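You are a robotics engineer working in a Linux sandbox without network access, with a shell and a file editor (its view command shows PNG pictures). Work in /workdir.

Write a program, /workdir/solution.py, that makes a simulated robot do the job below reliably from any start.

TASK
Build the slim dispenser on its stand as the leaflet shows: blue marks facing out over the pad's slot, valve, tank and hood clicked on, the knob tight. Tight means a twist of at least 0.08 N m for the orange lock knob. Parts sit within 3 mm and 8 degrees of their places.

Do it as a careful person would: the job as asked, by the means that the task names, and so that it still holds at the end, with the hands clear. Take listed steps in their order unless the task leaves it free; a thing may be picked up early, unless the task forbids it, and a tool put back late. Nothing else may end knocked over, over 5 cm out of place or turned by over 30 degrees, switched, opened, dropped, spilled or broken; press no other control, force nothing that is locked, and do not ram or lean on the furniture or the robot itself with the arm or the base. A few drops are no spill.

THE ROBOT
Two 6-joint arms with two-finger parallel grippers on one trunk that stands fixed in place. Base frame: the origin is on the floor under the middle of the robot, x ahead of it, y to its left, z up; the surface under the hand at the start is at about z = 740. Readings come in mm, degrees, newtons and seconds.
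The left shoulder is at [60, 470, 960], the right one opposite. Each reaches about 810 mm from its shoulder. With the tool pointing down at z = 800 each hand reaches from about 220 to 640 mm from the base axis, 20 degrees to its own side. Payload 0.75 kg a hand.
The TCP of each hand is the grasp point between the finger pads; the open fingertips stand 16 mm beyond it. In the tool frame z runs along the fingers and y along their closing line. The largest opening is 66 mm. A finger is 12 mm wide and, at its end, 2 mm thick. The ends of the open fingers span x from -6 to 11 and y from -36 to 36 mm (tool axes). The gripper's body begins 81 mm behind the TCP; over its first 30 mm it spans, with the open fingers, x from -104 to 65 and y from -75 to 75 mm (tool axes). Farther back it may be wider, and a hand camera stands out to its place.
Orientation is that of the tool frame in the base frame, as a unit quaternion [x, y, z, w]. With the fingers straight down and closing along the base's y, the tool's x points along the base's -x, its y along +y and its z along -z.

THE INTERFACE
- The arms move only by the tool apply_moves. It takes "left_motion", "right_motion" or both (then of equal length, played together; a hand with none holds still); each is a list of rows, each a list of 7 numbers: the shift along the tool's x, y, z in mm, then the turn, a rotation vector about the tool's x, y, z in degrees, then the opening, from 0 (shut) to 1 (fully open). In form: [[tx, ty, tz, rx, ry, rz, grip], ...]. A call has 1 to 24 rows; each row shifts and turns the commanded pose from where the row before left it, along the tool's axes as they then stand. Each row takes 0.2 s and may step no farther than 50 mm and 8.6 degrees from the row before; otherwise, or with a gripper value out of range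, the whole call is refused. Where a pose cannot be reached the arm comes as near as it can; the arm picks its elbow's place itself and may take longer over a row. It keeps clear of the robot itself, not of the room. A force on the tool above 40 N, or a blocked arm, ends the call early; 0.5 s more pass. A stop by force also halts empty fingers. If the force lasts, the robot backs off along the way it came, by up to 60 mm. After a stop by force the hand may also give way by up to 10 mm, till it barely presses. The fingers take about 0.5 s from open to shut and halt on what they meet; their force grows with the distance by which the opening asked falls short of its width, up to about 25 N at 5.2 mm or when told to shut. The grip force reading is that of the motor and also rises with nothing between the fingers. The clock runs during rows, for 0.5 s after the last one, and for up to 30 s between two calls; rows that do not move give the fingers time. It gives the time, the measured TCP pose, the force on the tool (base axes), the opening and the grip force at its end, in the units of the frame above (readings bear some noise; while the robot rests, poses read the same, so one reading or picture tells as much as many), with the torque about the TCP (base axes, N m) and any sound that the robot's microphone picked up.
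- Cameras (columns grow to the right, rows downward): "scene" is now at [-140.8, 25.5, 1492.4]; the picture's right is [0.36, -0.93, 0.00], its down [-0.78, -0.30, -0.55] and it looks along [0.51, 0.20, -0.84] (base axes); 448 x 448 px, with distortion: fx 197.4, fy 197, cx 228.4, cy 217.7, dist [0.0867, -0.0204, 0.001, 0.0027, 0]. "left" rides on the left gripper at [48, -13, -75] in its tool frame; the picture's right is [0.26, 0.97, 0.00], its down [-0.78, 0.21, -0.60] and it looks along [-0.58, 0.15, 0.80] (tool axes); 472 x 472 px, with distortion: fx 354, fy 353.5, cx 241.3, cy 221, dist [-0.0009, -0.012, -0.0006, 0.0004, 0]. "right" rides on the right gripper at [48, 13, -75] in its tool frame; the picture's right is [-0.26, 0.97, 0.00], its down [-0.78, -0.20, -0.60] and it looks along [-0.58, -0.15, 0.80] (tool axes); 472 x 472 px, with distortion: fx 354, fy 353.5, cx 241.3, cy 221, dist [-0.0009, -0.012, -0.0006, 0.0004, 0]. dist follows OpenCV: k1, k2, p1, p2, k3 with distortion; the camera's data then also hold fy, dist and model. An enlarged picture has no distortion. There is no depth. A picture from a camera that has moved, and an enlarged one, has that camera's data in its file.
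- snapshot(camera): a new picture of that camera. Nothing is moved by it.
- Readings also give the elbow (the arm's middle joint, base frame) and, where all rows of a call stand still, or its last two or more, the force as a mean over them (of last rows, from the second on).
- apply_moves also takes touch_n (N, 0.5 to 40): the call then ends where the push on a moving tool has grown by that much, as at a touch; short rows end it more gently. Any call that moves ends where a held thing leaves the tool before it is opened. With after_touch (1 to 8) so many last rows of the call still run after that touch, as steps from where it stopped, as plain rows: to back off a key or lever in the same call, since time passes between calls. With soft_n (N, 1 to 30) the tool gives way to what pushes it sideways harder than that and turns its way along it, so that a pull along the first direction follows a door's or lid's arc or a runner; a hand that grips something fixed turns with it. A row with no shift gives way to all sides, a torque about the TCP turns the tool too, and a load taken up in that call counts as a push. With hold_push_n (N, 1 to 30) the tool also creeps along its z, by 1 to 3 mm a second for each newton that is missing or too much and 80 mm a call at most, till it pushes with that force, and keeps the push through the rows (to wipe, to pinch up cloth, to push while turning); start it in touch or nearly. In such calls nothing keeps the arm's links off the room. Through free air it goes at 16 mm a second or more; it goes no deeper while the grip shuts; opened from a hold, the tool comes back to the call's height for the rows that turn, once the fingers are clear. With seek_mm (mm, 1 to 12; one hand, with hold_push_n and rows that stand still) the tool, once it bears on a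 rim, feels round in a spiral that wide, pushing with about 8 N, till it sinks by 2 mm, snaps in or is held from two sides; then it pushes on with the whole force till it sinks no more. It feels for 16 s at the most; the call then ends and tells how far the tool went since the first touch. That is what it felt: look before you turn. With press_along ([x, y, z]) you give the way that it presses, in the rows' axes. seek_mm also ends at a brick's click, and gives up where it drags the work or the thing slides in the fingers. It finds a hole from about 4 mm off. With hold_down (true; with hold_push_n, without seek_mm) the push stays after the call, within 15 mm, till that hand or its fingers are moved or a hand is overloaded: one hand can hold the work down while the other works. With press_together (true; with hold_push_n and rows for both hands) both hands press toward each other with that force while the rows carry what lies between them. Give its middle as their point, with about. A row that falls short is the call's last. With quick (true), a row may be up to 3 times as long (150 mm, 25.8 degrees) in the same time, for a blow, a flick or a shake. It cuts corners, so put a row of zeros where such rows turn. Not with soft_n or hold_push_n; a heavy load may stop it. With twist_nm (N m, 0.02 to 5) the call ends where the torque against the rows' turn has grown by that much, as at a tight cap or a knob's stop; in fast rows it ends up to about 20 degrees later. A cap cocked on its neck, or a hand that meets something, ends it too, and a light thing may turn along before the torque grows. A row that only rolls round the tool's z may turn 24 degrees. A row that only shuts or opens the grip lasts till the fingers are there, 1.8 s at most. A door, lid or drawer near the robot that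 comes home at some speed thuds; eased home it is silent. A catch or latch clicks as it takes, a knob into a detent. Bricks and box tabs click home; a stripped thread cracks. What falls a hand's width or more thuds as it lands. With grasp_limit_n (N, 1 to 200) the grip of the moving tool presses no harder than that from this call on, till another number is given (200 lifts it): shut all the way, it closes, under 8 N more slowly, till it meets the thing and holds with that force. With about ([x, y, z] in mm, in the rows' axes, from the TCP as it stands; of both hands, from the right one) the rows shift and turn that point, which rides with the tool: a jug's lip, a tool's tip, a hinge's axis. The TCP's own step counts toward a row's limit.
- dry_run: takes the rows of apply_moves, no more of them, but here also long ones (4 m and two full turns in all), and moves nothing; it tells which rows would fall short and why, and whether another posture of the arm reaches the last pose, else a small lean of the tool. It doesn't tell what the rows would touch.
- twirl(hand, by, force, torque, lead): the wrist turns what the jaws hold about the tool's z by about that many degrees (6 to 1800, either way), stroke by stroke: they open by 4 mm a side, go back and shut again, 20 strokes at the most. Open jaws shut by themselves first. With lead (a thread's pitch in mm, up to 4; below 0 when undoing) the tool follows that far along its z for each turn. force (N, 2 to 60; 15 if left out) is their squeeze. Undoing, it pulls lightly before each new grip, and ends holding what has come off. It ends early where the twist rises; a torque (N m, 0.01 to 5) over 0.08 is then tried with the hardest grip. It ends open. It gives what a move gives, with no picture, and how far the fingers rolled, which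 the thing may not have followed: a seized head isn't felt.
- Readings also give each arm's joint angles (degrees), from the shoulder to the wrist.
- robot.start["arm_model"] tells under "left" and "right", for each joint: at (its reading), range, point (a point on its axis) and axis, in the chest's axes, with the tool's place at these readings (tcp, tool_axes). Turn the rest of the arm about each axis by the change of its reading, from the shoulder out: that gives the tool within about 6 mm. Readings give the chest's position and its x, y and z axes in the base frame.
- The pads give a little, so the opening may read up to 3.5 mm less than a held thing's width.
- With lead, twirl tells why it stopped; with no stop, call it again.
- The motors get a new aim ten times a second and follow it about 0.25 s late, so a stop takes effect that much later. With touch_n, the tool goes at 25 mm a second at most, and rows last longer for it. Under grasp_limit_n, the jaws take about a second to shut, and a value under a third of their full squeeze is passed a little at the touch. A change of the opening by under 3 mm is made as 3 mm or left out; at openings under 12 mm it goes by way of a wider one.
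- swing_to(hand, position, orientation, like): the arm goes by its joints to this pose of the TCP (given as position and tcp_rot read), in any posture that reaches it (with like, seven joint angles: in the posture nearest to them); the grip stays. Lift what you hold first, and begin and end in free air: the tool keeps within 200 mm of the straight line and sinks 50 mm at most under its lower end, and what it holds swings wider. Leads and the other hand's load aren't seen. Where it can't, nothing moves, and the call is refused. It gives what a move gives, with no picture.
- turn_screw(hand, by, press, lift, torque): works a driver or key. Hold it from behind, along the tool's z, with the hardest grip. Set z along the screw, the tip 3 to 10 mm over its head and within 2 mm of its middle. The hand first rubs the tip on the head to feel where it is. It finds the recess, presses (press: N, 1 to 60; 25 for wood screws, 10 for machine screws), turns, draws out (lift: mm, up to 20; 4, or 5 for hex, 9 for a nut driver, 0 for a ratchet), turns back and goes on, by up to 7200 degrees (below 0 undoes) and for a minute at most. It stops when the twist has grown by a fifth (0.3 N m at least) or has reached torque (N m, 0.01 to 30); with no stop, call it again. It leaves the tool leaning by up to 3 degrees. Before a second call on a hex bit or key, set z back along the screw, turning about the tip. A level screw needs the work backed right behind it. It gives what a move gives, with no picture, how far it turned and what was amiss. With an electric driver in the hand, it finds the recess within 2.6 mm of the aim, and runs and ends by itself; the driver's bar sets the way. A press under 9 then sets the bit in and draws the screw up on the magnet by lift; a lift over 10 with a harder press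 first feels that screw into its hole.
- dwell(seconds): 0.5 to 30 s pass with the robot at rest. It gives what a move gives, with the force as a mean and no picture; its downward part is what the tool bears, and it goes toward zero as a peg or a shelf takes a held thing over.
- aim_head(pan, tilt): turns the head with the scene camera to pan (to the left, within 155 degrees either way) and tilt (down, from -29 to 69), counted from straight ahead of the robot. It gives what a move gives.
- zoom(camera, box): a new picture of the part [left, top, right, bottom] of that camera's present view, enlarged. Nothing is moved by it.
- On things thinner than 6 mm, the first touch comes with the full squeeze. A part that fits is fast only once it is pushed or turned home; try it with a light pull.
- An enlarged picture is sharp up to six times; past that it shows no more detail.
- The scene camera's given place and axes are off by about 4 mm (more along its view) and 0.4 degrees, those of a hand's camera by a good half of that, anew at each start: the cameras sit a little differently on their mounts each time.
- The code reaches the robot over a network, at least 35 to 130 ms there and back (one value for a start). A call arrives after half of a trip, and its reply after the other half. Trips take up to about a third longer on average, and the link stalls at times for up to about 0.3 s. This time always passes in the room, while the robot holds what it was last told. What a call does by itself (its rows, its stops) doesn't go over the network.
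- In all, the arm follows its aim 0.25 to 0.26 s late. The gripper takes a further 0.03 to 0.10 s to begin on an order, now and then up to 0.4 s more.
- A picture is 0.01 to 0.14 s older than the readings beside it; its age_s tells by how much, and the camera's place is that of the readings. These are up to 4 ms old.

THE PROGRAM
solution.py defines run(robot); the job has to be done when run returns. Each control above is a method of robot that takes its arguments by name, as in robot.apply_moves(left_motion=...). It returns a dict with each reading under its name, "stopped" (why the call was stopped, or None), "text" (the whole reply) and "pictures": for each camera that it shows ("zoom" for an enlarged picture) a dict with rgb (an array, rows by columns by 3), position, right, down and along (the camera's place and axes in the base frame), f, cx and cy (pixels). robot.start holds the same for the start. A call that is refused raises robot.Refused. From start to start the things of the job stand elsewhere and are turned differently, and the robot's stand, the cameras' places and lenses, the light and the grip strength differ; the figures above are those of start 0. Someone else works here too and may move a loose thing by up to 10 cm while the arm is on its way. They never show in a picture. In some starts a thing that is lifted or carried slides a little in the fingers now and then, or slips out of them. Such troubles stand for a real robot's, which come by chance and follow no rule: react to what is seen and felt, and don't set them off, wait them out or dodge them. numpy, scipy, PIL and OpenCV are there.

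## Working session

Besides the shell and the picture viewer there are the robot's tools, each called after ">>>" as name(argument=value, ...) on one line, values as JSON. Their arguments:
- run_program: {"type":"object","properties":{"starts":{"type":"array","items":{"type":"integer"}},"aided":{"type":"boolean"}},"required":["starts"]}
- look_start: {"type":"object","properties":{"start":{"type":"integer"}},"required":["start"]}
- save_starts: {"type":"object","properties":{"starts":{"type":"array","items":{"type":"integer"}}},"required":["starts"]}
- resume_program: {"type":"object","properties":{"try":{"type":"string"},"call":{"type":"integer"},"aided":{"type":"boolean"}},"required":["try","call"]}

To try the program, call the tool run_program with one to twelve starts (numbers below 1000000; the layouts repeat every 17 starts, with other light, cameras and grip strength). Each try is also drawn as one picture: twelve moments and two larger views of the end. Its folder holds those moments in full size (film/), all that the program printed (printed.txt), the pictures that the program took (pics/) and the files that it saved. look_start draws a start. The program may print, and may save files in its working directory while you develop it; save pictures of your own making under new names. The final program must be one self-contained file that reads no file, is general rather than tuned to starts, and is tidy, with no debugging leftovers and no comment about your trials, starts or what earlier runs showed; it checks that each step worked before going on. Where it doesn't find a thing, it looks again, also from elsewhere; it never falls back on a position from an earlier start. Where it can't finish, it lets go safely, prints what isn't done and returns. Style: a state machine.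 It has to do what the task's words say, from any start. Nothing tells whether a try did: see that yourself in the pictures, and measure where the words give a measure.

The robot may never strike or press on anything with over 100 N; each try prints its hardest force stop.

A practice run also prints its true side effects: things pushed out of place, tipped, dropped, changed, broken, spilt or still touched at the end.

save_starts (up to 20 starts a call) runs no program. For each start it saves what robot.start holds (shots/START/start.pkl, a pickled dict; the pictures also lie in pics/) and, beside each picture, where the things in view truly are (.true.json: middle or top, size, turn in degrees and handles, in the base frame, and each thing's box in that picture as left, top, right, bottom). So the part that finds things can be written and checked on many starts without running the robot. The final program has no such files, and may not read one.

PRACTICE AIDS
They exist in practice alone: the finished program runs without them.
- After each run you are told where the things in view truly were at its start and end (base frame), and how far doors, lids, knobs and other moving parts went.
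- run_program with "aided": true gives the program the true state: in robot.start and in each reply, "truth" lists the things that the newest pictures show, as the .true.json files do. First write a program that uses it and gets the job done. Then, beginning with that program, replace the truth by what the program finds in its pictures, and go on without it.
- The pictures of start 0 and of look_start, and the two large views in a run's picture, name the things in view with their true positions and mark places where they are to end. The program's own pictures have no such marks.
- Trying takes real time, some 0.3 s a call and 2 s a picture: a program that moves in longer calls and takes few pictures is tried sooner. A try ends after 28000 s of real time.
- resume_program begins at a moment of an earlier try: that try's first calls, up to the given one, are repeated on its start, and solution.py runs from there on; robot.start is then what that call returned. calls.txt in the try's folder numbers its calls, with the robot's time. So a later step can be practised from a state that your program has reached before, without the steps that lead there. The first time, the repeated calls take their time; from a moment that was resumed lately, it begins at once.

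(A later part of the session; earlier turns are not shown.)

```bash
cd /workdir && cat src/b_things.py; sed -n 1,70p hook.py
```

```text
# --------------------------------------------------------------------------- the things of the job

TABLE = 740.0


class Kind:
    """What a thing looks like and the room it takes. `turns` lists the turns about z that leave it the same
    (None: all of them) and `tilts` the ways it can come to lie: the first `usual` ones are the likeliest. `steady`
    lists the ways to put it down, each as the tilt at rest and then those from which it tips into that one.
    `seat` is its place in the stand's frame. `heart` and `size` tell where and how large the patch of its main paint is."""

    def __init__(self, skins, solids, turns=(0,), tilts=((0, 0),), usual=1, steady=(), main=None, seat=np.eye(4)):
        self.skins, self.shape, self.solids, self.turns, self.seat = skins, Shape(skins), solids, turns, seat
        self.usual, self.main = usual, main or skins[0][1]
        faces = self.shape.paints == self.main
        self.heart = np.average(self.shape.middles[faces], axis=0, weights=self.shape.areas[faces])
        self.size = np.median(np.ptp(self.shape.quads[faces].reshape(-1, 3), axis=0))
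        self.rests = [self.resting(tilt) for tilt in tilts]
        self.steady = [[self.resting(tilt) for tilt in way] for way in steady]
        self.surface = np.concatenate([solid.surface(8.0) for solid in solids])

    def yaws(self, step):
        """The turns about its z that look different, so many degrees apart."""
        return range(0, 360 // len(self.turns) if self.turns else 1, step)

    def resting(self, tilt):
        """Its pose over the point beneath its middle, when it lies on a level top with that tilt."""
        T = spin(x=tilt[0]) @ spin(y=tilt[1])
        return shift(*-apply(T, self.shape.middle)[:2], -apply(T, self.shape.points)[:, 2].min()) @ T


def dot(radius, z, paint, at=(0, 0)):
    return lathe([(radius, z + 0.05), (0, z + 0.05)], paint, at, 16)


def on_front(skin, x, z):
    """Moves a flat mark onto the face that looks along -x."""
    return moved(skin, shift(x - 0.05, 0, z) @ spin(y=-90))


STAND = Kind(
    [prism([(55, 50, 0), (55, 50, 3.8), (0, 0, 3.8)], 'steel', (5, 0)),
     prism([(10.3, 21.6, 3.8), (10.3, 21.6, 30)], 'steel', (22.5, 0)),
     block(40.4, 28, 30, 36, 'dark', (-7.6, 0)),
     prism([(29.7, 24.75, 36), (29.7, 24.75, 42), (27.7, 22.75, 45), (26.55, 21.6, 45), (26.55, 21.6, 36)], 'dark'),
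     lathe([(12, 36), (12, 50), (7.5, 50), (6, 48.4), (6, 30)], 'dark'),
     prism([(6.5, 21.6, 36), (6.5, 21.6, 52), (5, 20.1, 52), (3.4, 19.4, 40.8), (3.4, 19.4, 36)], 'dark', (-41.6, 0))]
    + [dot(4, 3.8, 'steel', (5 + x, y)) for x in (-45, 45) for y in (-40, 40)],
    [Solid((55, 50), 0, 4, (5, 0)), Solid((11, 22), 4, 30, (22.5, 0)), Solid((40.5, 28), 30, 36, (-7.5, 0)),
     Solid((30, 25), 36, 45), Solid(12, 36, 50), Solid((6.5, 21.6), 36, 52, (-41.6, 0))], main='dark')

RACK = Kind(
    [block(25, 75, 0, 34, 'brown'), dot(3.8, 34.3, 'steel', (18, -68)), dot(3.8, 34.3, 'steel', (-18, 68))]
    + [dot(6.2, 34, 'dark', (0, y)) for y in (-50, 0, 50)],
    [Solid((25, 75), 0, 34)], turns=(0, 180))

HOLDER = Kind(
    [block(20, 35, 0, 4, 'brown'), block(11.5, 27, 4, 20.6, 'brown')],
    [Solid((20, 35), 0, 4), Solid((11.5, 27), 0, 21)], turns=(0, 180))

PANEL = shift(-21.5, 0, 134.5) @ spin(y=-60)
LEAFLET = Kind(
    [moved(prism([(150, 210, 0), (0, 0, 0)], 'white'), PANEL)],
    [Solid((151, 210), -5, 0, placed=PANEL), Solid((97, 210), 0, 4)])

NOZZLE = Kind(
    [lathe([(0, 0), (2, 0), (5.15, 5.6), (5.15, 29), (12, 29), (12, 40), (7.4, 40), (5.9, 38.6), (5.9, 31.8), (0, 31.8)], 'white')],
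    [Solid(5.2, 0, 29), Solid(12, 29, 40)], turns=None, tilts=((0, 0), (0, 73.7), (0, 180)),
    steady=[[(0, 73.7), (0, 105)], [(0, 180)]], seat=shift(z=22))

PUMP = Kind(
    [lathe([(0, 0), (3.6, 0), (5.15, 2), (5.15, 8), (14.1, 8), (14.1, 24), (13.5, 24), (13.5, 36), (7.4, 36), (5.9, 34.6),
            (5.9, 27.5), (0, 27.5)], 'blue')],
    [Solid(5.2, 0, 8), Solid(14, 8, 36)], turns=None, tilts=((0, 0), (0, 90), (0, 180)),
    steady=[[(0, 90), (0, 105)], [(0, 180)]], seat=shift(z=54))

VALVE = Kind(
    [lathe([(0, 0), (3.6, 0), (5.15, 2), (5.15, 8), (11, 8), (11, 18), (10, 19), (0, 19)], 'red'), dot(3.9, 19, 'dark')],
    [Solid(5.2, 0, 8), Solid(11, 8, 19)], turns=None, tilts=((0, 0), (0, 47), (0, 90), (0, 180)),
    steady=[[(0, 47), (0, 100)], [(0, 180)]], seat=shift(z=82.3))

TANK = Kind(
    [prism([(33, 28, 66), (33, 28, 142), (29.5, 24.4, 142), (29.5, 24.4, 148), (0, 0, 148)], 'white'),
     prism([(0, 0, 63), (29.9, 24.9, 63), (29.9, 24.9, 0), (33, 28, 0), (33, 28, 66)], 'dark'),
     lathe([(21.1, 148), (21.1, 152.1), (17.9, 152.1), (16.5, 150.7), (16.5, 148.1)], 'white'),
     on_front(prism([(71, 15.5, 0), (0, 0, 0)], 'blue'), -33, 71)],
    [Solid((33, 28), 63, 142), Solid((29.5, 24.5), 142, 148), Solid(21, 148, 152)]
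    + [Solid((1.5, 28), 0, 63, (x, 0)) for x in (-31.5, 31.5)] + [Solid((33, 1.5), 0, 63, (0, y)) for y in (-26.5, 26.5)],
    tilts=((90, 0), (-90, 0), (0, 0), (0, 90), (0, -90), (0, 180)), usual=2,
    steady=[[(90, 0)], [(-90, 0)], [(0, 0)]], seat=shift(z=36))

PAD = Kind(
    [pillow(6.9, 23, 17, 63, 3.1, 'grey'), block(2.8, 18.5, 0, 17, 'grey'), on_front(dot(12.1, 0, 'blue'), -6.9, 46.3)],
    [Solid((7, 23), 17, 63), Solid((3, 18.5), 0, 17)], tilts=((0, 90), (0, -90), (90, 0), (-90, 0), (0, 180)),
    steady=[[(0, 90), (0, 10), (70, 90), (-70, 90)], [(0, -90)]], seat=shift(-41.6, 0, 36))

STRAINER = Kind(
    [lathe([(0, 0), (13, 0), (15.1, 2), (15.1, 26.2), (20.3, 26.2), (20.3, 37), (12.9, 37), (12.9, 3), (0, 3)], 'yellow')],
    [Solid(15.1, 0, 26), Solid(20.4, 26, 37)], turns=None, tilts=((0, 0), (0, 78), (0, 180)),
    steady=[[(0, 0)], [(0, 78), (0, 100)], [(0, 180)]], seat=shift(z=160.6))

HOOD = Kind(
    [prism([(0, 0, 21), (30, 25, 21), (30, 25, 0), (32.95, 27.9, 0), (32.95, 27.9, 24), (0, 0, 24)], 'dark'),
     lathe([(3.05, 24), (3.05, 32.7), (2, 34), (0, 34)], 'steel', sides=16)],
    [Solid((33, 28), 0, 24), Solid(3, 24, 34)], turns=(0, 180), tilts=((0, 0), (159, 0), (0, 162), (90, 0), (0, 90)),
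    steady=[[(0, 0)], [(0, 90)]], seat=shift(z=178))

KNOB = Kind(
    [lathe([(0, 11), (3.4, 11), (3.4, 1.7), (5.1, 0), (13.3, 0), (13.3, 12.4), (11.8, 14), (0, 14)], 'orange')],
    [Solid(13.3, 0, 14)], turns=None, tilts=((0, 0), (0, 90), (0, 180)),
    steady=[[(0, 0)], [(0, 90), (0, 100)], [(0, 180)]], seat=shift(z=203))

MARKS = dict(                           # points on the blue marks, which look along -x
    tank=np.array([(-33, y, z) for y in (-13, 13) for z in range(10, 140, 15)]),
    pad=np.array([(-7, y, 46 + z) for y in (-6, 0, 6) for z in (-6, 0, 6)]))
WAISTS = dict(pump=22, valve=13.5, knob=7)      # the heights about which these look much the same end for end
PARTS = dict(nozzle=NOZZLE, pump=PUMP, valve=VALVE, tank=TANK, pad=PAD, strainer=STRAINER, hood=HOOD, knob=KNOB)
FIXTURES = dict(stand=STAND, rack=RACK, holder=HOLDER, leaflet=LEAFLET)
STORED = dict(rack=dict(pump=shift(0, 0, 26), valve=shift(0, -50, 26)), holder=dict(pad=shift(z=4)))

WORK_PLACE = np.array([(-230, -338), (325, 440)])       # the part of the bench round the stand, which is bolted to it
NEIGHBOUR = Kind(                       # the next work place along the bench, in the stand's frame
    [moved(LEAFLET.skins[0], shift(219, 650)), block(20, 20, 0, 66, 'blue', (-20, 480)), block(70, 60, 0, 135, 'steel', (10, 650))],
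    [Solid((151, 230), -60, 5, placed=shift(219, 650) @ PANEL), Solid(22, 0, 66, (-20, 480)), Solid((110, 65), 0, 140, (-10, 650))])


def loaded(fixture):
    """A fixture together with the parts that it holds at first."""
    skins = [moved(skin, T) for name, T in STORED[fixture].items() for skin in PARTS[name].skins]
    return Kind(FIXTURES[fixture].skins + skins, FIXTURES[fixture].solids)

# --------------------------------------------------------------------------- the gripper

WIDEST = 66.0
TIP = np.array([2.9, 0.0, 16.3])        # between the fingertips, in the tool's frame
BODY = [Solid((32, 75), -125, -81), Solid((52, 26), -160, -81, (-52, 0)), Solid((33, 28), -125, -70, (33, 0)),
        Solid((36, 40), -230, -125)]


def finger_ring(width, back):
    """Corners of one finger's cross-section, so many mm behind its tip."""
    inner, outer = width / 2 - 0.08 + 0.102 * min(back, 62), width / 2 + 1.7 + 0.441 * min(back, 55)
    low, high = -2.1 - 0.36 * min(back, 75), 7.9 + 0.197 * back if back <= 55 else 30
    return [(x, y, TIP[2] - back) for x, y in ((high, outer), (low, outer), (low, inner), (high, inner))]


@lru_cache(16)
def finger_shape(width):
    """Both fingers with their cut-outs; only the edges near the tips are fit for measuring."""
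    rings = np.array([finger_ring(width, back) for back in (90, 64, 55, 42, 0, 0)])
    rings[-1] += 0.999 * (rings[-1].mean(0) - rings[-1])
    notch = np.array([(x, width / 2 - 0.13 + 0.102 * back, TIP[2] - back) for x, back in ((5.6, 37.7), (1.75, 17.7), (-5.4, 37.7))])
    notch = np.array([notch, notch + 0.999 * (notch.mean(0) - notch)])
    shape = Shape([(skin, 'dark') for one in (rings, notch) for skin in (one, (one * (1, -1, 1))[:, ::-1])])
    shape.usable &= shape.ends[:, :, 2].max(1) > -10
    return shape


@lru_cache(16)
def gripper_points(width):
    """Points all over the gripper, with the room that each of them needs."""
    rings = np.array([finger_ring(width, back) for back in (0, 4, 9, 15, 22, 30, 38, 46, 55, 64, 76)])
    finger = np.r_[rings, (rings + np.roll(rings, 1, axis=1)) / 2].reshape(-1, 3)
    points = np.concatenate([finger, finger * (1, -1, 1)] + [solid.surface(18.0) for solid in BODY])
    return points, np.minimum(0.5 + 0.1 * (TIP[2] - points[:, 2]), 9.0)


def leaning(tip, azimuth, lean):
    """Tool pose with the fingertips at a point; it leans from straight down toward the azimuth, camera underneath."""
    return pose(tip, turn([0, 0, azimuth]) @ turn([0, -lean, 0]) @ np.diag([-1.0, 1.0, -1.0])) @ pose(-TIP)


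def backed(T, mm):
    return T @ shift(z=-mm)


def raised(T, mm):
    return shift(z=mm) @ T


# ---- development hook
import time as _time, os as _os, traceback as _tb
from PIL import Image as _Image
np.set_printoptions(suppress=True, precision=1, linewidth=200)
_LOG = open('log.txt', 'w'); _N = [0]; _B = [None]; _SH = []; _SB = []
def log(*a):
    print(*a, file=_LOG, flush=True)
def _rel(th):
    w = _B[0].world
    if th.name not in PARTS or not w.stand.found: return ''
    E = inv(w.stand.pose @ th.kind.seat) @ th.pose
    s = f' seat{E[:3,3]} {turn_of(E)}' if np.linalg.norm(E[:3, 3]) < 100 else f' at{th.middle}'
    if isinstance(th.parent, Frame) and any(th.parent is h.tool for h in w.hands) and _B[0].move:
        G = th.local @ _B[0].move.grip.pose
        s += f' inhand{apply(G, TIP) - TIP} {turn_of(G)}'
    return s
_match = World.match
def _m(self, view, frame, shape, blockers, *doubt):
    T0 = frame.pose; fit = _match(self, view, frame, shape, blockers, *doubt)
    view.items = getattr(view, 'items', []) + [(shape, fit.pose, blockers, fit.likeness)]
    view.note = f'{getattr(frame, "name", "fingers")} s={fit.likeness:.2f} p={fit.paint:.2f} v={fit.share_seen:.2f} d={change(shape, T0, fit.pose)}'
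    if not hasattr(frame, 'name'): log('     ', view.note)
    return fit
World.match = _m
_obs = World.observe
def _o(self, view, th):
    view.note = th.name; r = _obs(self, view, th); log('     ', getattr(view, 'n', ''), r, view.note, _rel(th)); return r
World.observe = _o
def _flush():
    while _SH:
        view = _SH.pop(0); sc = 1.0 if view.size[0] < 600 else 0.7
        im = cv2.resize(np.clip(255 * (view.rgb / 255.) ** 0.75, 0, 255).astype(np.uint8), None, fx=sc, fy=sc)
        for uv, score in getattr(view, 'dots', []):
            for u, v in (uv + .5) * sc - .5: cv2.circle(im, (int(u * 16), int(v * 16)), 9, (0, 255, 0) if score > SEEN else (255, 0, 255), -1, cv2.LINE_AA, 4)
        if view.who != 'scene': im = np.ascontiguousarray(im[::-1, ::-1])
        cv2.putText(im, f'{view.n} {view.who[0]} {view.state}', (4, 16), 0, .55, (255, 255, 0), 1, cv2.LINE_AA)
        _Image.fromarray(im).save(f'v{view.n:03d}.jpg', quality=88)
_m2 = World.match
def _m3(self, view, frame, shape, blockers, *doubt):
    fit = _m2(self, view, frame, shape, blockers, *doubt)
    view.dots = getattr(view, 'dots', []) + [(Trace(view, shape, fit.pose, blockers, 5.0).uv, fit.likeness)]
    return fit
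World.match = _m3
_adopt = World.adopt
def _ad(self, view, thing, fit, *a):
    if fit: view.dots = getattr(view, 'dots', []) + [(Trace(view, thing.shape, fit.pose, (), 5.0).uv, merit(fit) - FOUND + SEEN)]
    r = _adopt(self, view, thing, fit, *a); log('      seek', thing.name, r, fit and (round(merit(fit), 2), apply(fit.pose, thing.shape.middle), fit.pose[:3, 2])); return r
World.adopt = _ad
def _tag(view, who):
    _flush(); _N[0] += 1; view.n, view.who, view.state = _N[0], who, _B[0].now; _SH.append(view); return view
_view = Lens.view
Lens.view = lambda self, *a, **k: _tag(_view(self, *a, **k), self.name)
_pano = World.panorama
World.panorama = lambda self, *a, **k: _tag(_pano(self, *a, **k), 'scene')
def _hoodrel():
    b = _B[0]
    if b.now not in ('align', 'hook', 'insert') or b.part.name != 'hood': return ''
    E = inv(b.seat()) @ b.part.pose
    return f'HOOD {E[0,3]:.2f} {E[1,3]:.2f} {E[2,3]:.2f} {wrap(heading(E[:3,0]), 180):.2f} tilt{np.degrees(E[:2,2])}'
_call = Link.call; _C = [0]
def _c(self, control, **k):
    r = _call(self, control, **k); _C[0] += 1
    side = 'left' if 'left_motion' in k else 'right' if 'right_motion' in k else None
    if side:
        arm = next(h.arm for h in _B[0].world.hands if h.side == side)
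        snd = [l for l in r['text'].split('\n') if l.startswith(('sound', 'heard')) or 'click' in l or 'thud' in l or 'crack' in l]
        log(f"  t{r['t']:.0f} {side[0]}{len(k[side + '_motion'])} at{arm.read[:3,3]} lag{twist_between(arm.read, arm.aim)} F{arm.force} w{arm.width}", f'M{arm.reading("moment")[2]:.2f}' if _B[0].now in ('run_down', 'tighten') else '', {a: b for a, b in k.items() if 'motion' not in a} or '', r['stopped'] or '', *snd, _hoodrel())
    return r
```

View /workdir/runs/088_start175/v152.jpg

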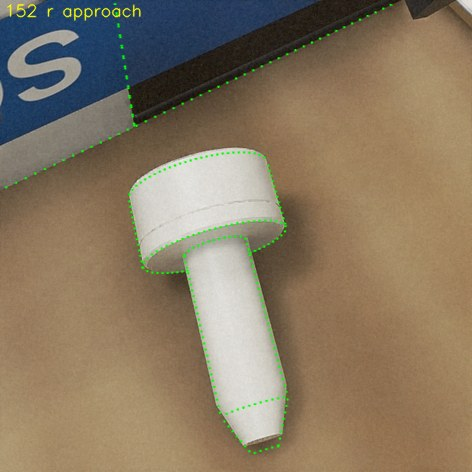

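View /workdir/runs/088_start175/v151.jpg

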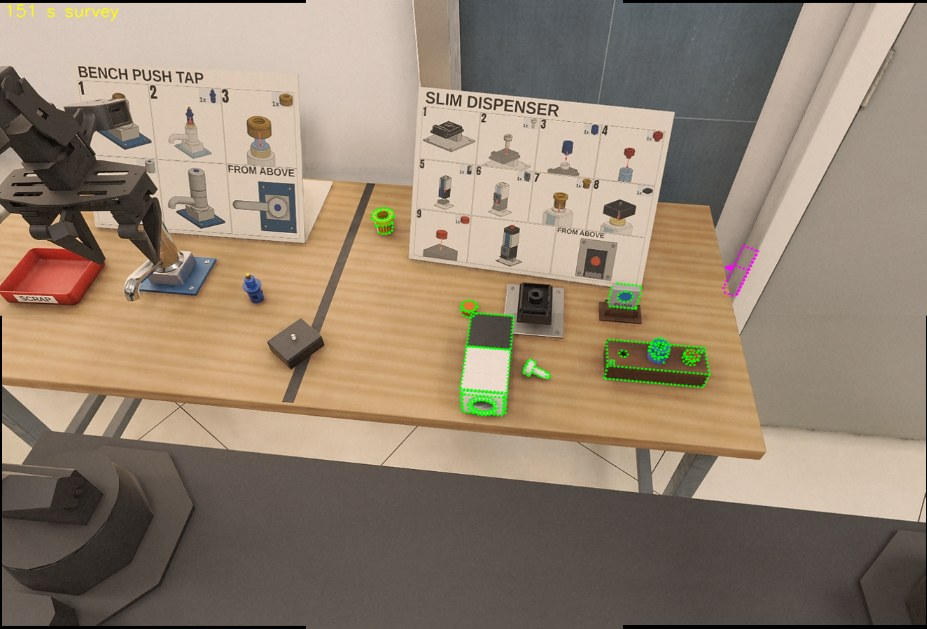

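View /workdir/runs/088_start175/v001.jpg

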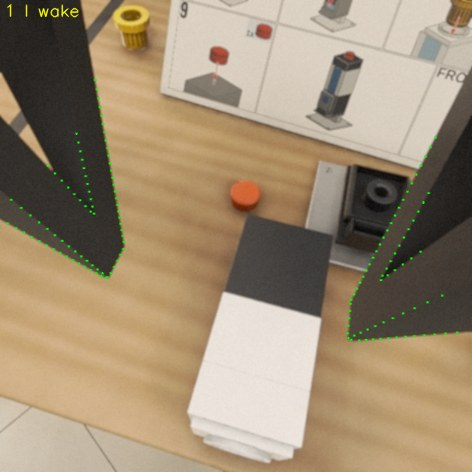

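```bash
cd /workdir && sed -n 1,110p runs/088_start175/log.txt | grep -v "^  t" | cut -c1-150
```

```text
WAKE cpu1 #0
   TRUE  valve(425, -250, 776, 0) body(387, 56, 768, 90, -179) hood(405, 367, 757, 0, 54) knob(513, 100, 747, 0, 19)
      fingers s=0.81 p=1.00 v=0.90 d=[-0.1 -0.4  1.5  0.1  0.1 -0.3]
      fingers s=0.83 p=1.00 v=0.88 d=[-0.1 -0.1  0.1  0.2 -0.1  0.1]
      fingers s=0.92 p=1.00 v=0.90 d=[-1.9  1.7  2.3  0.1  0.1 -0.2]
      fingers s=0.94 p=1.00 v=0.87 d=[-0.   0.1  0.2 -0.   0.  -0.2]
SURVEY cpu3 #8
      seek stand False (np.float32(0.55), array([527.8, -15.3, 766. ]), array([ 0., -0.,  1.]))
SCOUT cpu8 #18
      seek stand False (np.float64(0.27), array([ 575.8, -152.8,  766. ]), array([-0., -0.,  1.]))
      seek stand False (np.float32(0.31), array([ 281.5, -272.2,  766. ]), array([-0., -0.,  1.]))
      seek stand False (0.4, array([470.4,  44.3, 766. ]), array([0., 0., 1.]))
      seek stand False (np.float64(0.3), array([593.2,  75.5, 766. ]), array([0., 0., 1.]))
      seek stand False (0.43, array([516.7,  25.7, 765.9]), array([ 0., -0.,  1.]))
      seek stand False (np.float64(0.55), array([525.3,  -1.6, 766. ]), array([-0., -0.,  1.]))
SETBACK the nozzle is nowhere to be seen
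RECOVER cpu26 #42
SURVEY cpu26 #42
      seek stand False (np.float32(0.52), array([527.8, -15.3, 766. ]), array([ 0., -0.,  1.]))
SCOUT cpu30 #48
      seek stand False (np.float64(0.26), array([ 570.6, -150.8,  766. ]), array([0., 0., 1.]))
      seek stand False (np.float64(0.22), array([519.,   4., 766.]), array([ 0., -0.,  1.]))
      seek stand False (0.4, array([517.9,  38.4, 766. ]), array([-0., -0.,  1.]))
SETBACK the nozzle is nowhere to be seen
RECOVER cpu39 #60
SURVEY cpu39 #60
      seek stand False (np.float32(0.52), array([527.9, -15.3, 766. ]), array([ 0., -0.,  1.]))
SCOUT cpu42 #66
      seek stand False (np.float64(0.21), array([494.8, -37.2, 766. ]), array([ 0., -0.,  1.]))
      seek stand False (0.31, array([496. ,  25.6, 766. ]), array([0., 0., 1.]))
      seek stand False (np.float32(0.37), array([468.5,  58.4, 766. ]), array([-0., -0.,  1.]))
      seek stand False (np.float32(0.28), array([592.5,  78.2, 766. ]), array([-0.,  0.,  1.]))
      seek stand False (0.51, array([517.4,  21.4, 766. ]), array([ 0., -0.,  1.]))
      seek stand True (0.59, array([525. ,  -3.1, 766.1]), array([-0., -0.,  1.]))
      seek rack False (np.float32(0.15), array([ 524.5, -162.5,  757.2]), array([-0.,  0.,  1.]))
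      seek holder True (0.79, array([ 533.3, -152.7,  750.3]), array([ 0., -0.,  1.]))
      seek nozzle True (np.float32(0.65), array([ 503.4, -239.3,  760. ]), array([ 0., -0.,  1.]))
      23 True nozzle s=0.73 p=1.00 v=0.59 d=[-1.8 -1.1 -0.4  0.6  0.  -4.5]  at[ 501.2 -238.   760. ]
PLAN cpu67 #97
APPROACH nozzle right 24 45 1.4 seat cpu67 #97
      25 True nozzle s=0.73 p=0.99 v=1.00 d=[ 5.   1.6  1.4  1.7 -1.7  1.2]  at[ 505.4 -238.8  760. ]
GRASP cpu68 #100
      26 True nozzle s=0.73 p=0.99 v=1.00 d=[ 0.6  0.3  0.2  0.3 -0.3 -0.5]  at[ 506.5 -239.4  760. ]
      27 True nozzle s=0.73 p=0.99 v=1.00 d=[ 0.  -0.6 -0.3 -0.  -0.3 -0.8]  at[ 506.1 -240.1  760. ]
      28 True nozzle s=0.68 p=0.96 v=1.00 d=[-0.2  0.2  0.2 -0.  -0.2  0.2]  at[ 506.  -239.8  760. ]
      29 True nozzle s=0.75 p=0.92 v=0.94 d=[ 2.2  1.6  0.8  0.4 -0.8  0.6]  at[ 508.2 -237.9  760.8] inhand[ 0.1  0.4 -0.3] [-0.7 -0.2  0.5]
LIFT cpu69 #109
      30 True nozzle s=0.71 p=0.94 v=0.94 d=[-0.1  0.3  0.1  0.1  0.   0.2]  at[ 507.6 -238.3  791.5] inhand[ 0.2  0.5 -0.5] [-0.8 -0.2  0.5]
CARRY cpu69 #111
      31 True nozzle s=0.68 p=0.94 v=0.94 d=[ 0.1 -0.2 -0.  -0.3 -0.2  2.1]  seat[-0.7  2.4 53. ] [   0.4    0.7 -132.7] inhand[-0.  -0.1  0. ] [-0.7 
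```

```bash
cd /workdir && cat src/c_vision.py; cat rp.py | head -40
```

```text
# --------------------------------------------------------------------------- pictures

PAINTS = dict(                          # ranges of hue, saturation and value
    blue=((203, 236), (0.36, 2), (0.15, 2)), brown=((10, 29), (0.3, 0.72), (0.05, 0.52)),
    dark=((-99, 999), (-1, 0.48), (-1, 0.5)), grey=((-99, 999), (-1, 0.24), (0.26, 0.82)),
    sheen=((-99, 999), (-1, 0.2), (-1, 0.66)), steel=((-99, 999), (-1, 0.23), (0.2, 2)), white=((-99, 999), (-1, 0.25), (0.45, 2)),
    orange=((10, 31), (0.64, 2), (0.33, 2)), peach=((8, 28), (0.3, 2), (0.76, 2)),
    red=((-12, 10), (0.55, 2), (0.15, 2)),
    yellow=((32, 60), (0.65, 2), (0.15, 2)), wood=((28, 47), (0.22, 0.66), (0.3, 2)))
GLARED = dict(dark='sheen', orange='peach')             # what flat tops turn into under a lamp
CLEAR = 0.7                             # a fit of this merit ends a search
SHRINK = 3                              # coarse searches run on a picture this many times smaller


def agreement(hsv, paint, slack=0.0):
    """How well colours agree with a paint, from 0 to 1. Slack allows for deep shade, coloured light and glare."""
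    low, high = np.array(PAINTS[paint], np.float32).T
    inside = np.minimum(hsv - low + np.float32([8, 0.15, 0.3]) * slack, high - hsv + np.float32([8, 0.15, 0]) * slack)
    glare = agreement(hsv, GLARED[paint]) if paint in GLARED else 0
    if paint == 'dark' and slack:
        glare = np.maximum(glare, 0.6 * agreement(hsv, 'steel'))
    return np.maximum(np.clip(inside / np.float32([4, 0.08, 0.08]) + 0.5, 0, 1).min(-1), glare)


class Fixed:
    def __init__(self, T):
        self.pose = T


class View:
    """One picture without distortion; `frame.pose` tells where its camera is."""

    def __init__(self, picture, frame=None):
        self.rgb = np.ascontiguousarray(picture['rgb'])
        self.f, self.centre = float(picture['f']), np.array([picture['cx'], picture['cy']], float)
        self.size = np.array(self.rgb.shape[1::-1])
        self.frame = frame or Fixed(camera_of(picture))
        self.soft = cv2.GaussianBlur(self.rgb.astype(np.float32), (0, 0), 0.8)
        self.hsv = cv2.cvtColor(self.soft / 255, cv2.COLOR_RGB2HSV)
        self.hsv[..., 0] = wrap(self.hsv[..., 0] - 120) + 120
        self.maps = {}

    @property
    def camera(self):
        return self.frame.pose

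    @property
    def eye(self):
        return self.camera[:3, 3]

    def project(self, points):
        local = apply(inv(self.camera), points)
        depth = np.maximum(local[..., 2], 1.0)
        return self.centre + self.f * local[..., :2] / depth[..., None], depth

    def ray(self, uv):
        aside = (np.asarray(uv) - self.centre) / self.f
        ray = aside @ self.camera[:3, :2].T + self.camera[:3, 2]
        return ray / np.linalg.norm(ray, axis=-1, keepdims=True)

    def at_height(self, uv, z):
        ray = self.ray(uv)
        return self.eye + ray * (z - self.eye[2]) / np.minimum(ray[..., 2:], -0.01)

    def within(self, uv, margin=3):
        return ((uv > margin) & (uv < self.size - 1 - margin)).all(-1)

    def paint(self, name):
        if name not in self.maps:
            self.maps[name] = agreement(self.hsv, name)
        return self.maps[name]

    def colours(self, uv):
        u, v = uv.round().astype(int).T
        return self.hsv[v, u]

    def coarse(self, name):
        """A shrunken map with a blank border, of a paint or of the edges across one of eight directions."""
        if ('coarse', name) not in self.maps:
            found = self.edge_maps() if name not in PAINTS else {name: shrunk(self.paint(name))}
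            self.maps.update({('coarse', key): np.pad(m, 200) for key, m in found.items()})
        return self.maps['coarse', name]

    def edge_maps(self):
        small = shrunk(np.sqrt(self.soft + 4) * 16)
        gx, gy = cv2.Sobel(small, cv2.CV_32F, 1, 0) / 8, cv2.Sobel(small, cv2.CV_32F, 0, 1) / 8
        best = (gx ** 2 + gy ** 2).argmax(2)[..., None]
        gx, gy = np.take_along_axis(gx, best, 2)[..., 0], np.take_along_axis(gy, best, 2)[..., 0]
        power, way = gx ** 2 + gy ** 2, np.arctan2(gy, gx)
        power = power / (power + 4.0 ** 2)
        return {k: cv2.GaussianBlur(power * (np.cos(way - k * np.pi / 8) ** 6 - 0.22), (0, 0), 0.8) for k in range(8)}


def blocked(eye, points, blockers):
    """Which points lie behind any of the blockers, given as pairs of shape and pose."""
    hidden = np.zeros(len(points), bool)
    for shape, T in blockers:
        source, local = apply(inv(T), eye), apply(inv(T), points)
        rays = local - source
        share = np.clip(rays @ (shape.middle - source) / (rays ** 2).sum(1), 0, 1)
        near = ~hidden & (np.linalg.norm(source + share[:, None] * rays - shape.middle, axis=1) < shape.radius)
        if near.any():
            hidden[near] = shape.hides(source, local[near])
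    return hidden


def shrunk(image):
    rows, columns = np.array(image.shape[:2]) // SHRINK
    return cv2.resize(image[:rows * SHRINK, :columns * SHRINK], (columns, rows), interpolation=cv2.INTER_AREA)


def camera_of(picture):
    u, _, vt = np.linalg.svd(np.c_[picture['right'], picture['down'], picture['along']])
    return pose(picture['position'], u @ vt)


def joined(tiles):
    """One picture out of several enlarged parts of the same view."""
    f = np.mean([t['f'] for t in tiles])
    corners = np.array([[(0 - t['cx'], 0 - t['cy']), np.array(t['rgb'].shape[1::-1]) - (t['cx'], t['cy'])] for t in tiles])
    corners = corners * f / np.array([t['f'] for t in tiles])[:, None, None]
    low, high = corners[:, 0].min(0), corners[:, 1].max(0)
    rgb = np.zeros((*(high - low).astype(int)[::-1], 3), np.uint8)
    for tile, corner in zip(tiles, corners[:, 0]):
        cv2.warpAffine(tile['rgb'], np.c_[np.eye(2) * f / tile['f'], corner - low], rgb.shape[1::-1], rgb,
                       cv2.INTER_LINEAR, cv2.BORDER_TRANSPARENT)
    return dict(tiles[0], rgb=rgb, f=f, cx=-low[0], cy=-low[1])


# --------------------------------------------------------------------------- fitting shapes to pictures

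class Trace:
    """The visible edges of a shape in one view, with the picture's edges found near them."""

    def __init__(self, view, shape, T, blockers=(), spacing=5.0, margin=3):
        eye = apply(inv(T), view.eye)
        depth = np.linalg.norm(eye - shape.middle)
        self.edges, self.shares = shape.edge_samples(eye, max(spacing * depth / view.f, shape.radius / 45))
        points, ways = shape.on_edges(self.edges, self.shares)
        own = ~shape.hides(eye, points)
        keep = own & view.within(view.project(apply(T, points))[0], margin)
        keep[keep] = ~blocked(view.eye, apply(T, points[keep]), blockers)
        self.share_seen = keep.sum() / max(own.sum(), 1)
        self.view, self.points, self.ways = view, points[keep], ways[keep]
        self.edges, self.shares = self.edges[keep], self.shares[keep]
        self.place(T)

    def place(self, T):
        self.uv = self.view.project(apply(T, self.points))[0]
        along = self.view.project(apply(T, self.points + 0.1 * self.ways))[0] - self.uv
        self.along = along / np.maximum(np.linalg.norm(along, axis=1), 1e-9)[:, None]
        self.across = self.along[:, ::-1] * (1, -1)

    def search(self, reach, keep=4):
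        """Finds the strongest steps in colour across each edge, up to `reach` pixels from it."""
        steps = np.arange(-reach - 2, reach + 3, dtype=float)
        grid = self.uv[:, None] + steps[None, :, None] * self.across[:, None]
        profile = sum(cv2.remap(self.view.soft, (grid + t * self.along[:, None]).astype(np.float32), None,
                                cv2.INTER_LINEAR, borderMode=cv2.BORDER_REPLICATE) for t in (-3, -1.5, 0, 1.5, 3)) / 5
        slope = np.linalg.norm(profile[:, 2:] - profile[:, :-2], axis=2) / 2
        left, mid, right = slope[:, :-2], slope[:, 1:-1], slope[:, 2:]
        peaks = np.where((mid >= left) & (mid > right), mid, 0) * 8 / np.sqrt(profile[:, 2:-2].mean(2) + 4)
        best = np.argsort(-peaks, axis=1)[:, :keep]
        fine = (left - right) / np.minimum(2 * (left - 2 * mid + right), -1e-6)
        self.offsets = steps[2:-2][best] + np.clip(np.take_along_axis(fine, best, 1), -0.5, 0.5)
        height = np.take_along_axis(peaks, best, 1)
        self.strength = height ** 2 / (height ** 2 + 3.0 ** 2) * np.sqrt(height / np.maximum(height[:, :1], 1e-6))

    def errors(self, points, scale):
        """Signed distances in pixels from the projected points to the likeliest found edges, and their weights."""
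        moved_by = np.einsum('ij,ij->i', self.view.project(points)[0] - self.uv, self.across)
        errors = self.offsets - moved_by[:, None]
        weights = self.strength / (1 + (errors / scale) ** 2) ** 2
        best = weights.argmax(1)[:, None]
        return np.take_along_axis(errors, best, 1)[:, 0], np.take_along_axis(weights, best, 1)[:, 0]

    def slopes(self, points, pivot):
        """Change of those distances per mm of shift and per degree of turn about the pivot."""
        camera = self.view.camera
        local = apply(inv(camera), points)
        g = np.c_[self.across, -np.einsum('ij,ij->i', self.across, local[:, :2]) / local[:, 2]]
        g = (g * self.view.f / local[:, 2:]) @ camera[:3, :3].T
        return np.c_[g, np.radians(np.cross(points - pivot, g))]


def painted(view, shape, T, blockers, count=80):
    """Pixels that should show the shape's faces, with their paints."""
    points, paints = shape.face_samples(apply(inv(T), view.eye), count)
    points = apply(T, points)
    keep = ~blocked(view.eye, points, blockers)
    return view.project(points[keep])[0], paints[keep]


def change(shape, A, B):
    """Shift of the shape's middle and turn about it, from pose A to pose B."""
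    return np.r_[apply(B, shape.middle) - apply(A, shape.middle), turn_of(B @ inv(A))]


def changed(shape, T, step):
    return pose(step[:3]) @ turned_about(T, apply(T, shape.middle), turn(step[3:]))


class Fit:
    """A shape's pose fitted to the edges in a view, starting at T. `cover` is the covariance of its change from
    the prior pose. `weight` and `pull` hold what the picture alone says, as a quadratic about the result."""

    def __init__(self, view, shape, T, cover, prior=None, blockers=(), reaches=(10, 6, 4, 2)):
        prior = T if prior is None else prior
        stiffness = np.linalg.inv(cover + np.eye(6) * 1e-6)
        self.pose, self.score, self.likeness, self.share_seen = T, 0.0, 0.0, 0.0
        self.edges = self.paint = 0.0
        per_mm = view.f / view.project(apply(T, shape.middle))[1]
        for i, reach in enumerate(reaches):
            if i % 2 == 0:
                trace = Trace(view, shape, T, blockers)
            if len(trace.points) < 12:
                return
            trace.place(T)
            trace.search(reach)
            for scale in (0.8, 0.6, 0.4, 0.4):
                points = apply(T, trace.points)
                errors, weights = trace.errors(points, max(reach * scale, 0.25 * per_mm, 1.0))
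                J = trace.slopes(points, apply(T, shape.middle))
                weights = weights / ((0.6 * reach) ** 2 + (0.3 * per_mm) ** 2)
                self.weight, pull = J.T @ (J * weights[:, None]), J.T @ (errors * weights)
                step = np.linalg.solve(stiffness + self.weight, pull - stiffness @ change(shape, prior, T))
                T, self.pull = changed(shape, T, step), pull - self.weight @ step
        self.pose, self.share_seen = T, trace.share_seen
        self.edges = float(trace.errors(apply(T, trace.points), max(2.0, 0.45 * per_mm))[1].mean())
        spots, paints = painted(view, shape, T, blockers)
        inside = view.within(spots, 0)
        colours, paints = view.colours(spots[inside]), paints[inside]
        strict, self.paint = (sum(agreement(colours[paints == paint], paint, slack).sum() for paint in set(paints))
                              / max(len(paints), 1) for slack in (0.0, 1.0))
        self.score = self.edges * min(1.0, strict + 0.2)
        self.likeness = self.edges * min(1.0, self.paint + 0.4)


def slide(view, shape, T, reach_mm, blockers=(), count=3):
    """Slides the shape's edges and paints over the picture. Returns the best scores, each with the ray on which
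    the shape's middle then lies."""
    uv, depth = view.project(apply(T, shape.middle))
    reach = int(min(reach_mm * view.f / depth / SHRINK, 60)) + 1
    trace = Trace(view, shape, T, blockers, 6.0, -reach * SHRINK // 2)
    spots, paints = painted(view, shape, T, blockers, 50)
    if len(trace.points) < 10 or not len(spots):
        return []
    ways = np.round(np.arctan2(trace.across[:, 1], trace.across[:, 0]) / np.pi * 8).astype(int) % 8
    score = np.zeros((2 * reach + 1,) * 2, np.float32)
    for places, names, weight in ((trace.uv, ways, 1.0), (spots, paints, 0.5)):
        corners = np.round(np.clip(places + 0.5, -300, view.size + 300) / SHRINK - 0.5).astype(int) + 200 - reach
        for (u, v), name in zip(corners, names):
            score += view.coarse(name)[v:v + 2 * reach + 1, u:u + 2 * reach + 1] * (weight / len(names))
    found = []
    for _ in range(count):
        v, u = np.unravel_index(score.argmax(), score.shape)
        found.append((float(score[v, u]) * trace.share_seen ** 0.3, view.ray(uv + (np.array([u, v]) - reach) * SHRINK)))
        score[max(v - 3, 0):v + 4, max(u - 3, 0):u + 4] = -1
    return found


def blobs(view, paint, size, height, allowed, blockers, count):
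    """Places at that height where a patch of the paint, about that many mm across, stands out."""
    depth = np.linalg.norm(view.at_height(view.size / 2, height) - view.eye)
    sigma = 0.3 * size * view.f / depth / SHRINK
    small = shrunk(view.paint(paint))

    def beneath(where, z=height):
        return view.at_height((np.argwhere(where)[:, ::-1] + 0.5) * SHRINK, z)

    small[small > 0] *= allowed(beneath(small > 0))
    small[small > 0] *= ~blocked(view.eye, beneath(small > 0, TABLE - 3), blockers)
    strength = cv2.GaussianBlur(small, (0, 0), sigma) - 0.6 * cv2.GaussianBlur(small, (0, 0), 2.5 * sigma)
    peaks = (strength > 0.06) & (strength == cv2.dilate(strength, np.ones((2 * int(sigma) + 3,) * 2)))
    return beneath(peaks)[np.argsort(-strength[peaks])[:count]]


def table_outline(view):
    """The outline of the bench's top in the base frame's x and y."""
    wood = cv2.morphologyEx(shrunk(agreement(view.hsv, 'wood', 0.4)), cv2.MORPH_OPEN, np.ones((5, 5))) > 0.7
    _, labels, sizes, _ = cv2.connectedComponentsWithStats(wood.astype(np.uint8))
    large = 1 + np.nonzero(sizes[1:, cv2.CC_STAT_AREA] > 0.03 * wood.sum())[0]
    corners = cv2.convexHull(np.argwhere(np.isin(labels, large))[:, ::-1].astype(np.int32))[:, 0]
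    return view.at_height((corners + 0.5) * SHRINK, TABLE)[:, :2]


def lying_cover(mm=15.0, degrees=8.0):
    return np.diag([mm, mm, 0.3, 0.1, 0.1, degrees]) ** 2


def best_placed(view, shape, starts, reach_mm, blockers, reaches=(7, 5, 3, 2)):
    """The best fit of a shape that keeps its height and tilt, out of several rough poses."""
    candidates = []
    for T in starts:
        middle = apply(T, shape.middle)
        candidates += [(score, pose(view.eye + ray * (middle[2] - view.eye[2]) / ray[2] - middle) @ T)
                   for score, ray in slide(view, shape, T, reach_mm, blockers, 2)]
    candidates.sort(key=lambda candidate: -candidate[0])
    fits = [Fit(view, shape, T, lying_cover(), blockers=blockers, reaches=reaches) for _, T in candidates[:6]]
    return max(fits, key=merit, default=None)


def merit(fit):
    return fit.score * min(1.0, 0.4 + fit.share_seen)


def breadth(view, shape, T):
    """How large a shape shows, as the side in mm of a square of that area. Narrow outlines often fit by chance."""
    uv, depth = view.project(apply(T, shape.points))
    return np.sqrt(cv2.contourArea(cv2.convexHull(uv.astype(np.float32)))) * depth.mean() / view.f


def likeliest(view, shape, poses, reach_mm, count):
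    """Slides each of the poses to where it suits the picture best, and gives the best ones that differ in their turn."""
    candidates, chosen = [], []
    for T in poses:
        sight = apply(T, shape.middle) - view.eye
        candidates += [(score * breadth(view, shape, T) ** 0.5, pose(ray * np.linalg.norm(sight) - sight) @ T)
                   for score, ray in slide(view, shape, T, reach_mm, (), 1)]
    for _, T in sorted(candidates, key=lambda candidate: -candidate[0]):
        if len(chosen) < count and all(gap(T, other)[1] > 9 for other in chosen):
            chosen.append(T)
    return chosen


def tumbled(view, kind, place):
    """Rough poses for a thing that lies at about that place, turned anyhow."""
    turns = [spin(z=137.5 * i) @ spin(y=np.degrees(np.arccos((i + 0.5) / 24 - 1))) @ spin(z=z) for i in range(48) for z in kind.yaws(30)]
    poses = likeliest(view, kind.shape, [pose(place - apply(T, kind.heart)) @ T for T in turns], 10 + kind.size / 2, 30)
    poses = [changed(kind.shape, T, np.r_[0, 0, 0, step]) for T in poses for step in product((-7, 7), repeat=3)]
    return likeliest(view, kind.shape, poses, 12, 16)


def hunt(view, kind, rests, allowed, blockers):
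    """Fits for a thing that lies somewhere on the table in one of the given ways, the best first."""
    shape, heart, size, fits = kind.shape, kind.heart, kind.size, []
    for rest in rests:
        turned = [spin(z=yaw) @ rest for yaw in (range(0, 360, 12) if abs(rest[2, 2]) < 0.99 else kind.yaws(12))]
        for place in blobs(view, kind.main, size, TABLE + apply(rest, heart)[2], allowed, blockers, 14):
            fit = best_placed(view, shape, [pose(place - apply(T, heart)) @ T for T in turned], 10 + size / 2, blockers)
            if fit and allowed(apply(fit.pose, shape.middle)):
                fits.append(fit)
                if merit(fit) > CLEAR:
                    break
    return sorted(fits, key=merit, reverse=True)
"""replay of a plain run's pictures on a checkpoint of a logged run of the same start"""
exec(open('off.py').read())
class Replay:
    def __init__(self, b, run):
        self.b=b; d=glob.glob(f'/workdir/runs/{run}*')[0]
        calls=[int(c[0]) for c in map(str.split,open(d+'/calls.txt')) if len(c)>3 and c[3] in('zoom','snapshot')]
        ps=sorted(int(p.split('/')[-1].split('_')[0]) for p in glob.glob(d+'/pics/*.png') if not p.split('/')[-1].startswith('000'))
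        self.n=dict(zip(calls,ps)); self.run=run; b.now=''; b.link.reading=dict(b.link.reading)
        self.mount={}
        for h in b.world.hands:
            s=1 if h.side=='right' else -1
            j=json.load(open(f'{d}/pics/000_{h.side}.json')); self.mount[h.side]=None
        Link.zoom=lambda link,camera,box: self.queue.pop(0)
    def who(self,p):
        c=np.array(p['position'])
        return None if c[2]>1400 else min(self.b.world.hands,key=lambda h: np.linalg.norm(h.camera.pose[:3,3]-c) if self.side is None else h.side!=self.side)
    def place(self,call,side,mount):
        p=pic(self.run,self.n[call]); T=camera_of(p)@inv(mount)
        r=dict(self.b.link.reading); r[side+'_position']=T[:3,3].tolist(); r[side+'_tcp_rot']=Rotation.from_matrix(T[:3,:3]).as_quat().tolist(); self.b.link.reading=r
    def feed(self,*calls): self.queue=[pic(self.run,self.n[c]) for c in calls]
def mounts(run):
    d=glob.glob(f'/workdir/runs/{run}*')[0]; f=sorted(glob.glob(d+'/ck/r*'))[0]
    out={}
    for side,s in (('left',-1),('right',1)):
        out[side]=None
    return out
```

```bash
cd /workdir && grep -a "stand" runs/088_start175/log.txt | cut -c1-120 | sed -n 19,40p; for r in runs/088_* runs/083_* runs/072_* runs/070_*; do echo -n "$(basename $r | cut -c10-) $(grep -a -m1 'seek stand' $r/log.txt | sed 's/.*stand //; s/np.float[0-9]*//; s/array.*//') ; "; done
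```

```text
      32 None stand s=0.33 p=0.96 v=0.23 d=[ 0.7 -1.8  2.   1.1  0.1 -1.2] 
      33 None stand s=0.34 p=0.96 v=0.19 d=[ 1.9 -1.6 -2.6 -0.   0.6 -0.7] 
      34 False stand s=0.26 p=0.69 v=0.78 d=[-2.2  2.9  1.4 -0.9 -0.5 -1.4] 
      34 False stand s=0.27 p=0.68 v=0.79 d=[-2.4  3.1  1.3 -0.7 -0.2 -1.2] 
      35 False stand s=0.26 p=0.74 v=0.79 d=[-1.1 -1.4 -0.2 -1.1 -1.  -1.3] 
      35 False stand s=0.26 p=0.74 v=0.79 d=[-1.1 -1.4 -0.2 -1.1 -1.  -1.3] 
      38 None stand s=0.32 p=0.95 v=0.18 d=[ 0.9 -4.1 -2.3 -0.4  0.1 -0. ] 
      39 None stand s=0.32 p=0.82 v=0.18 d=[-4.4 -2.8  2.6  0.1  0.2  0.3] 
      40 False stand s=0.25 p=0.76 v=0.80 d=[-1.3  2.2  1.3 -1.2 -1.4  0.9] 
      40 False stand s=0.25 p=0.76 v=0.80 d=[-1.3  2.2  1.3 -1.2 -1.4  0.9] 
      41 False stand s=0.25 p=0.72 v=0.81 d=[-1.6  0.9  0.8 -1.3 -0.7 -2.1] 
      41 False stand s=0.25 p=0.72 v=0.81 d=[-1.6  0.9  0.8 -1.3 -0.7 -2.1] 
      42 None stand s=0.41 p=0.97 v=0.24 d=[ 0.6 -1.5 -1.3  3.5 -1.9  0.9] 
      43 False stand s=0.26 p=0.75 v=0.80 d=[-1.8  3.6  1.8 -1.3 -0.6 -1.2] 
      43 False stand s=0.26 p=0.75 v=0.80 d=[-1.8  3.6  1.8 -1.3 -0.6 -1.2] 
      44 False stand s=0.25 p=0.75 v=0.80 d=[-1.9  3.7  1.8 -1.3 -0.8 -1.8] 
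      44 False stand s=0.25 p=0.75 v=0.80 d=[-1.9  3.7  1.8 -1.3 -0.8 -1.8] 
      45 None stand s=0.48 p=1.00 v=0.29 d=[-0.2 -2.4 -0.8  2.3  0.1  2.3] 
      46 False stand s=0.27 p=0.68 v=0.79 d=[-1.1 -0.9 -0.1 -0.9 -0.3 -0.4] 
      46 False stand s=0.27 p=0.68 v=0.79 d=[-1.1 -0.9 -0.1 -0.9 -0.3 -0.4] 
      47 False stand s=0.26 p=0.72 v=0.80 d=[-1.5  1.7  1.  -1.  -0.7 -1.1] 
      47 False stand s=0.26 p=0.72 v=0.80 d=[-1.5  1.7  1.  -1.  -0.7 -1.1] 
168 True (0.7,  ; 169 True (0.66,  ; 170 True (0.69,  ; 171 True (0.7,  ; 172 True (0.72,  ; 173 True (0.69,  ; 174 True (0.72,  ; 175 False ((0.55),  ; 176 True (0.68,  ; 177 True (0.59,  ; 178 True (0.59,  ; 179 True (0.69,  ; 156 True (0.65,  ; 157 True (0.7,  ; 158 True (0.63,  ; 159 True (0.69,  ; 160 True (0.6,  ; 161 True (0.61,  ; 162 True (0.69,  ; 163 True (0.75,  ; 164 True (0.67,  ; 165 True (0.65,  ; 166 True (0.69,  ; 167 True (0.72,  ; 129 True (0.64,  ; 130 True (0.7,  ; 131 True (0.69,  ; 132 True (0.72,  ; 133 True (0.7,  ; 134 True (0.65,  ; 135 True (0.65,  ; 136 True (0.72,  ; 137 True (0.69,  ; 140 True (0.72,  ; 142 True (0.72,  ; 143 True (0.61,  ; 117 True (0.62,  ; 118 True (0.69,  ; 119 True (0.72,  ; 120 True (0.66,  ; 121 True (0.74,  ; 122 True (0.69,  ; 123 True (0.74,  ; 124 True (0.67,  ; 125 True (0.69,  ; 126 True (0.62,  ; 127 True (0.63,  ; 128 True (0.7,  ; 
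```

```bash
cd /workdir && cat off.py; head -24 runs/088_start175/calls.txt | cut -c1-120; ls runs | wc -l; du -sh runs; ls runs/088_start175/pics | sort -n | head -30 | tr '\n' ' '
```

```text
"""offline access to checkpoints: b = ck('037_start4', call)"""
import os,glob,sys
_src=''.join(open(f).read() for f in sorted(glob.glob('/workdir/src/*.py')))+open('/workdir/hook.py').read().replace("open('log.txt', 'w')","sys.stdout")
exec(compile(_src,'all','exec'))
class _R:
    Refused=RuntimeError
def ck(run, call):
    name=sorted(glob.glob(f'/workdir/runs/{run}*/ck/{call:04d}_*'),key=os.path.getmtime)[-1]
    r=_R(); r.start=_pk.load(open(name.replace('/ck/','/ck/r'),'rb')) if os.path.exists(name.replace('/ck/','/ck/r')) else None
    d=dict(_shared(),robot=r,refusal=r.Refused,reading=None)
    class U(_pk.Unpickler):
        def persistent_load(self,k): return d[k]
    b=U(open(name,'rb')).load(); _B[0]=b; b.link.reading=r.start; [t.__dict__.setdefault('holds', []) for t in b.world.things.values()]
    for h in b.world.hands: h.arm.solved=(b.link.reading, h.home) if r.start is None else (None,None)
    return b
import json
def pic(run,n):
    f=glob.glob(f'/workdir/runs/{run}*/pics/{n:03d}_*.png')[0]; d=json.load(open(f[:-3]+'json'))
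    d['rgb']=np.array(_Image.open(f).convert('RGB')); return d
def pano(b,run,n): return View(joined([pic(run,k) for k in range(n,n+6)]),b.world.head.frame)
_Image.Image.save0=_Image.Image.save
def zpic(run,call):
    """the picture of the first zoom after that call"""
    d=glob.glob(f'/workdir/runs/{run}*')[0]
    k=sum('zoom' in l for l in open(d+'/calls.txt').read().split('\n')[:call])
    return pic(run,sorted(int(f.split('/')[-1].split('_')[0]) for f in glob.glob(d+'/pics/*_zoom.png'))[k])
def survey(run, call=None):
    """builder and panorama of the survey at that checkpoint (default: the last one)"""
    if call is None:
        call = max(int(f.split('/')[-1][:4]) for f in glob.glob(f'/workdir/runs/{run}/ck/[0-9]*_survey_*'))
    name = glob.glob(f'/workdir/runs/{run}/ck/{call:04d}_survey*')[0]
    r=_R(); r.start=_pk.load(open(name.replace('/ck/','/ck/r'),'rb'))
    d=dict(_shared(),robot=r,refusal=r.Refused,reading=None)
    class U(_pk.Unpickler):
        def persistent_load(self,k): return d[k]
    b=U(open(name,'rb')).load(); _B[0]=b; b.link.reading=r.start; b.now=''
    for h in b.world.hands: h.arm.solved=(b.link.reading,h.home); h.blockers=lambda own: []
    rows=open(f'/workdir/runs/{run}/calls.txt').read().split('\n')
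    first=next(i for i in range(call,len(rows)) if all('zoom' in l for l in rows[i:i+6]))
    k=sum('zoom' in l for l in rows[:first])
    zs=sorted(int(f.split('/')[-1].split('_')[0]) for f in glob.glob(f'/workdir/runs/{run}/pics/*_zoom.png'))
    return b, View(joined([pic(run,n) for n in zs[k:k+6]]),b.world.head.frame)
1 0.8 s apply_moves
2 0.9 s zoom
3 2.5 s apply_moves
4 2.7 s zoom
5 4.3 s apply_moves
6 4.5 s zoom
7 6.0 s apply_moves
8 6.2 s zoom
9 10.6 s apply_moves
10 13.3 s apply_moves
11 14.6 s aim_head
12 14.7 s snapshot
13 14.9 s zoom
14 15.0 s zoom
15 15.2 s zoom
16 15.3 s zoom
17 15.4 s zoom
18 15.6 s zoom
19 21.7 s apply_moves
20 25.7 s apply_moves
21 25.8 s zoom
22 31.9 s apply_moves
23 33.5 s apply_moves
24 38.2 s apply_moves
246
23G	runs
000_left.json 000_left.png 000_right.json 000_right.png 000_scene.json 000_scene.png 002_zoom.json 002_zoom.png 004_zoom.json 004_zoom.png 006_zoom.json 006_zoom.png 009_zoom.json 009_zoom.png 014_scene.json 014_scene.png 015_zoom.json 015_zoom.png 016_zoom.json 016_zoom.png 017_zoom.json 017_zoom.png 018_zoom.json 018_zoom.png 019_zoom.json 019_zoom.png 020_zoom.json 020_zoom.png 024_zoom.json 024_zoom.png 
```

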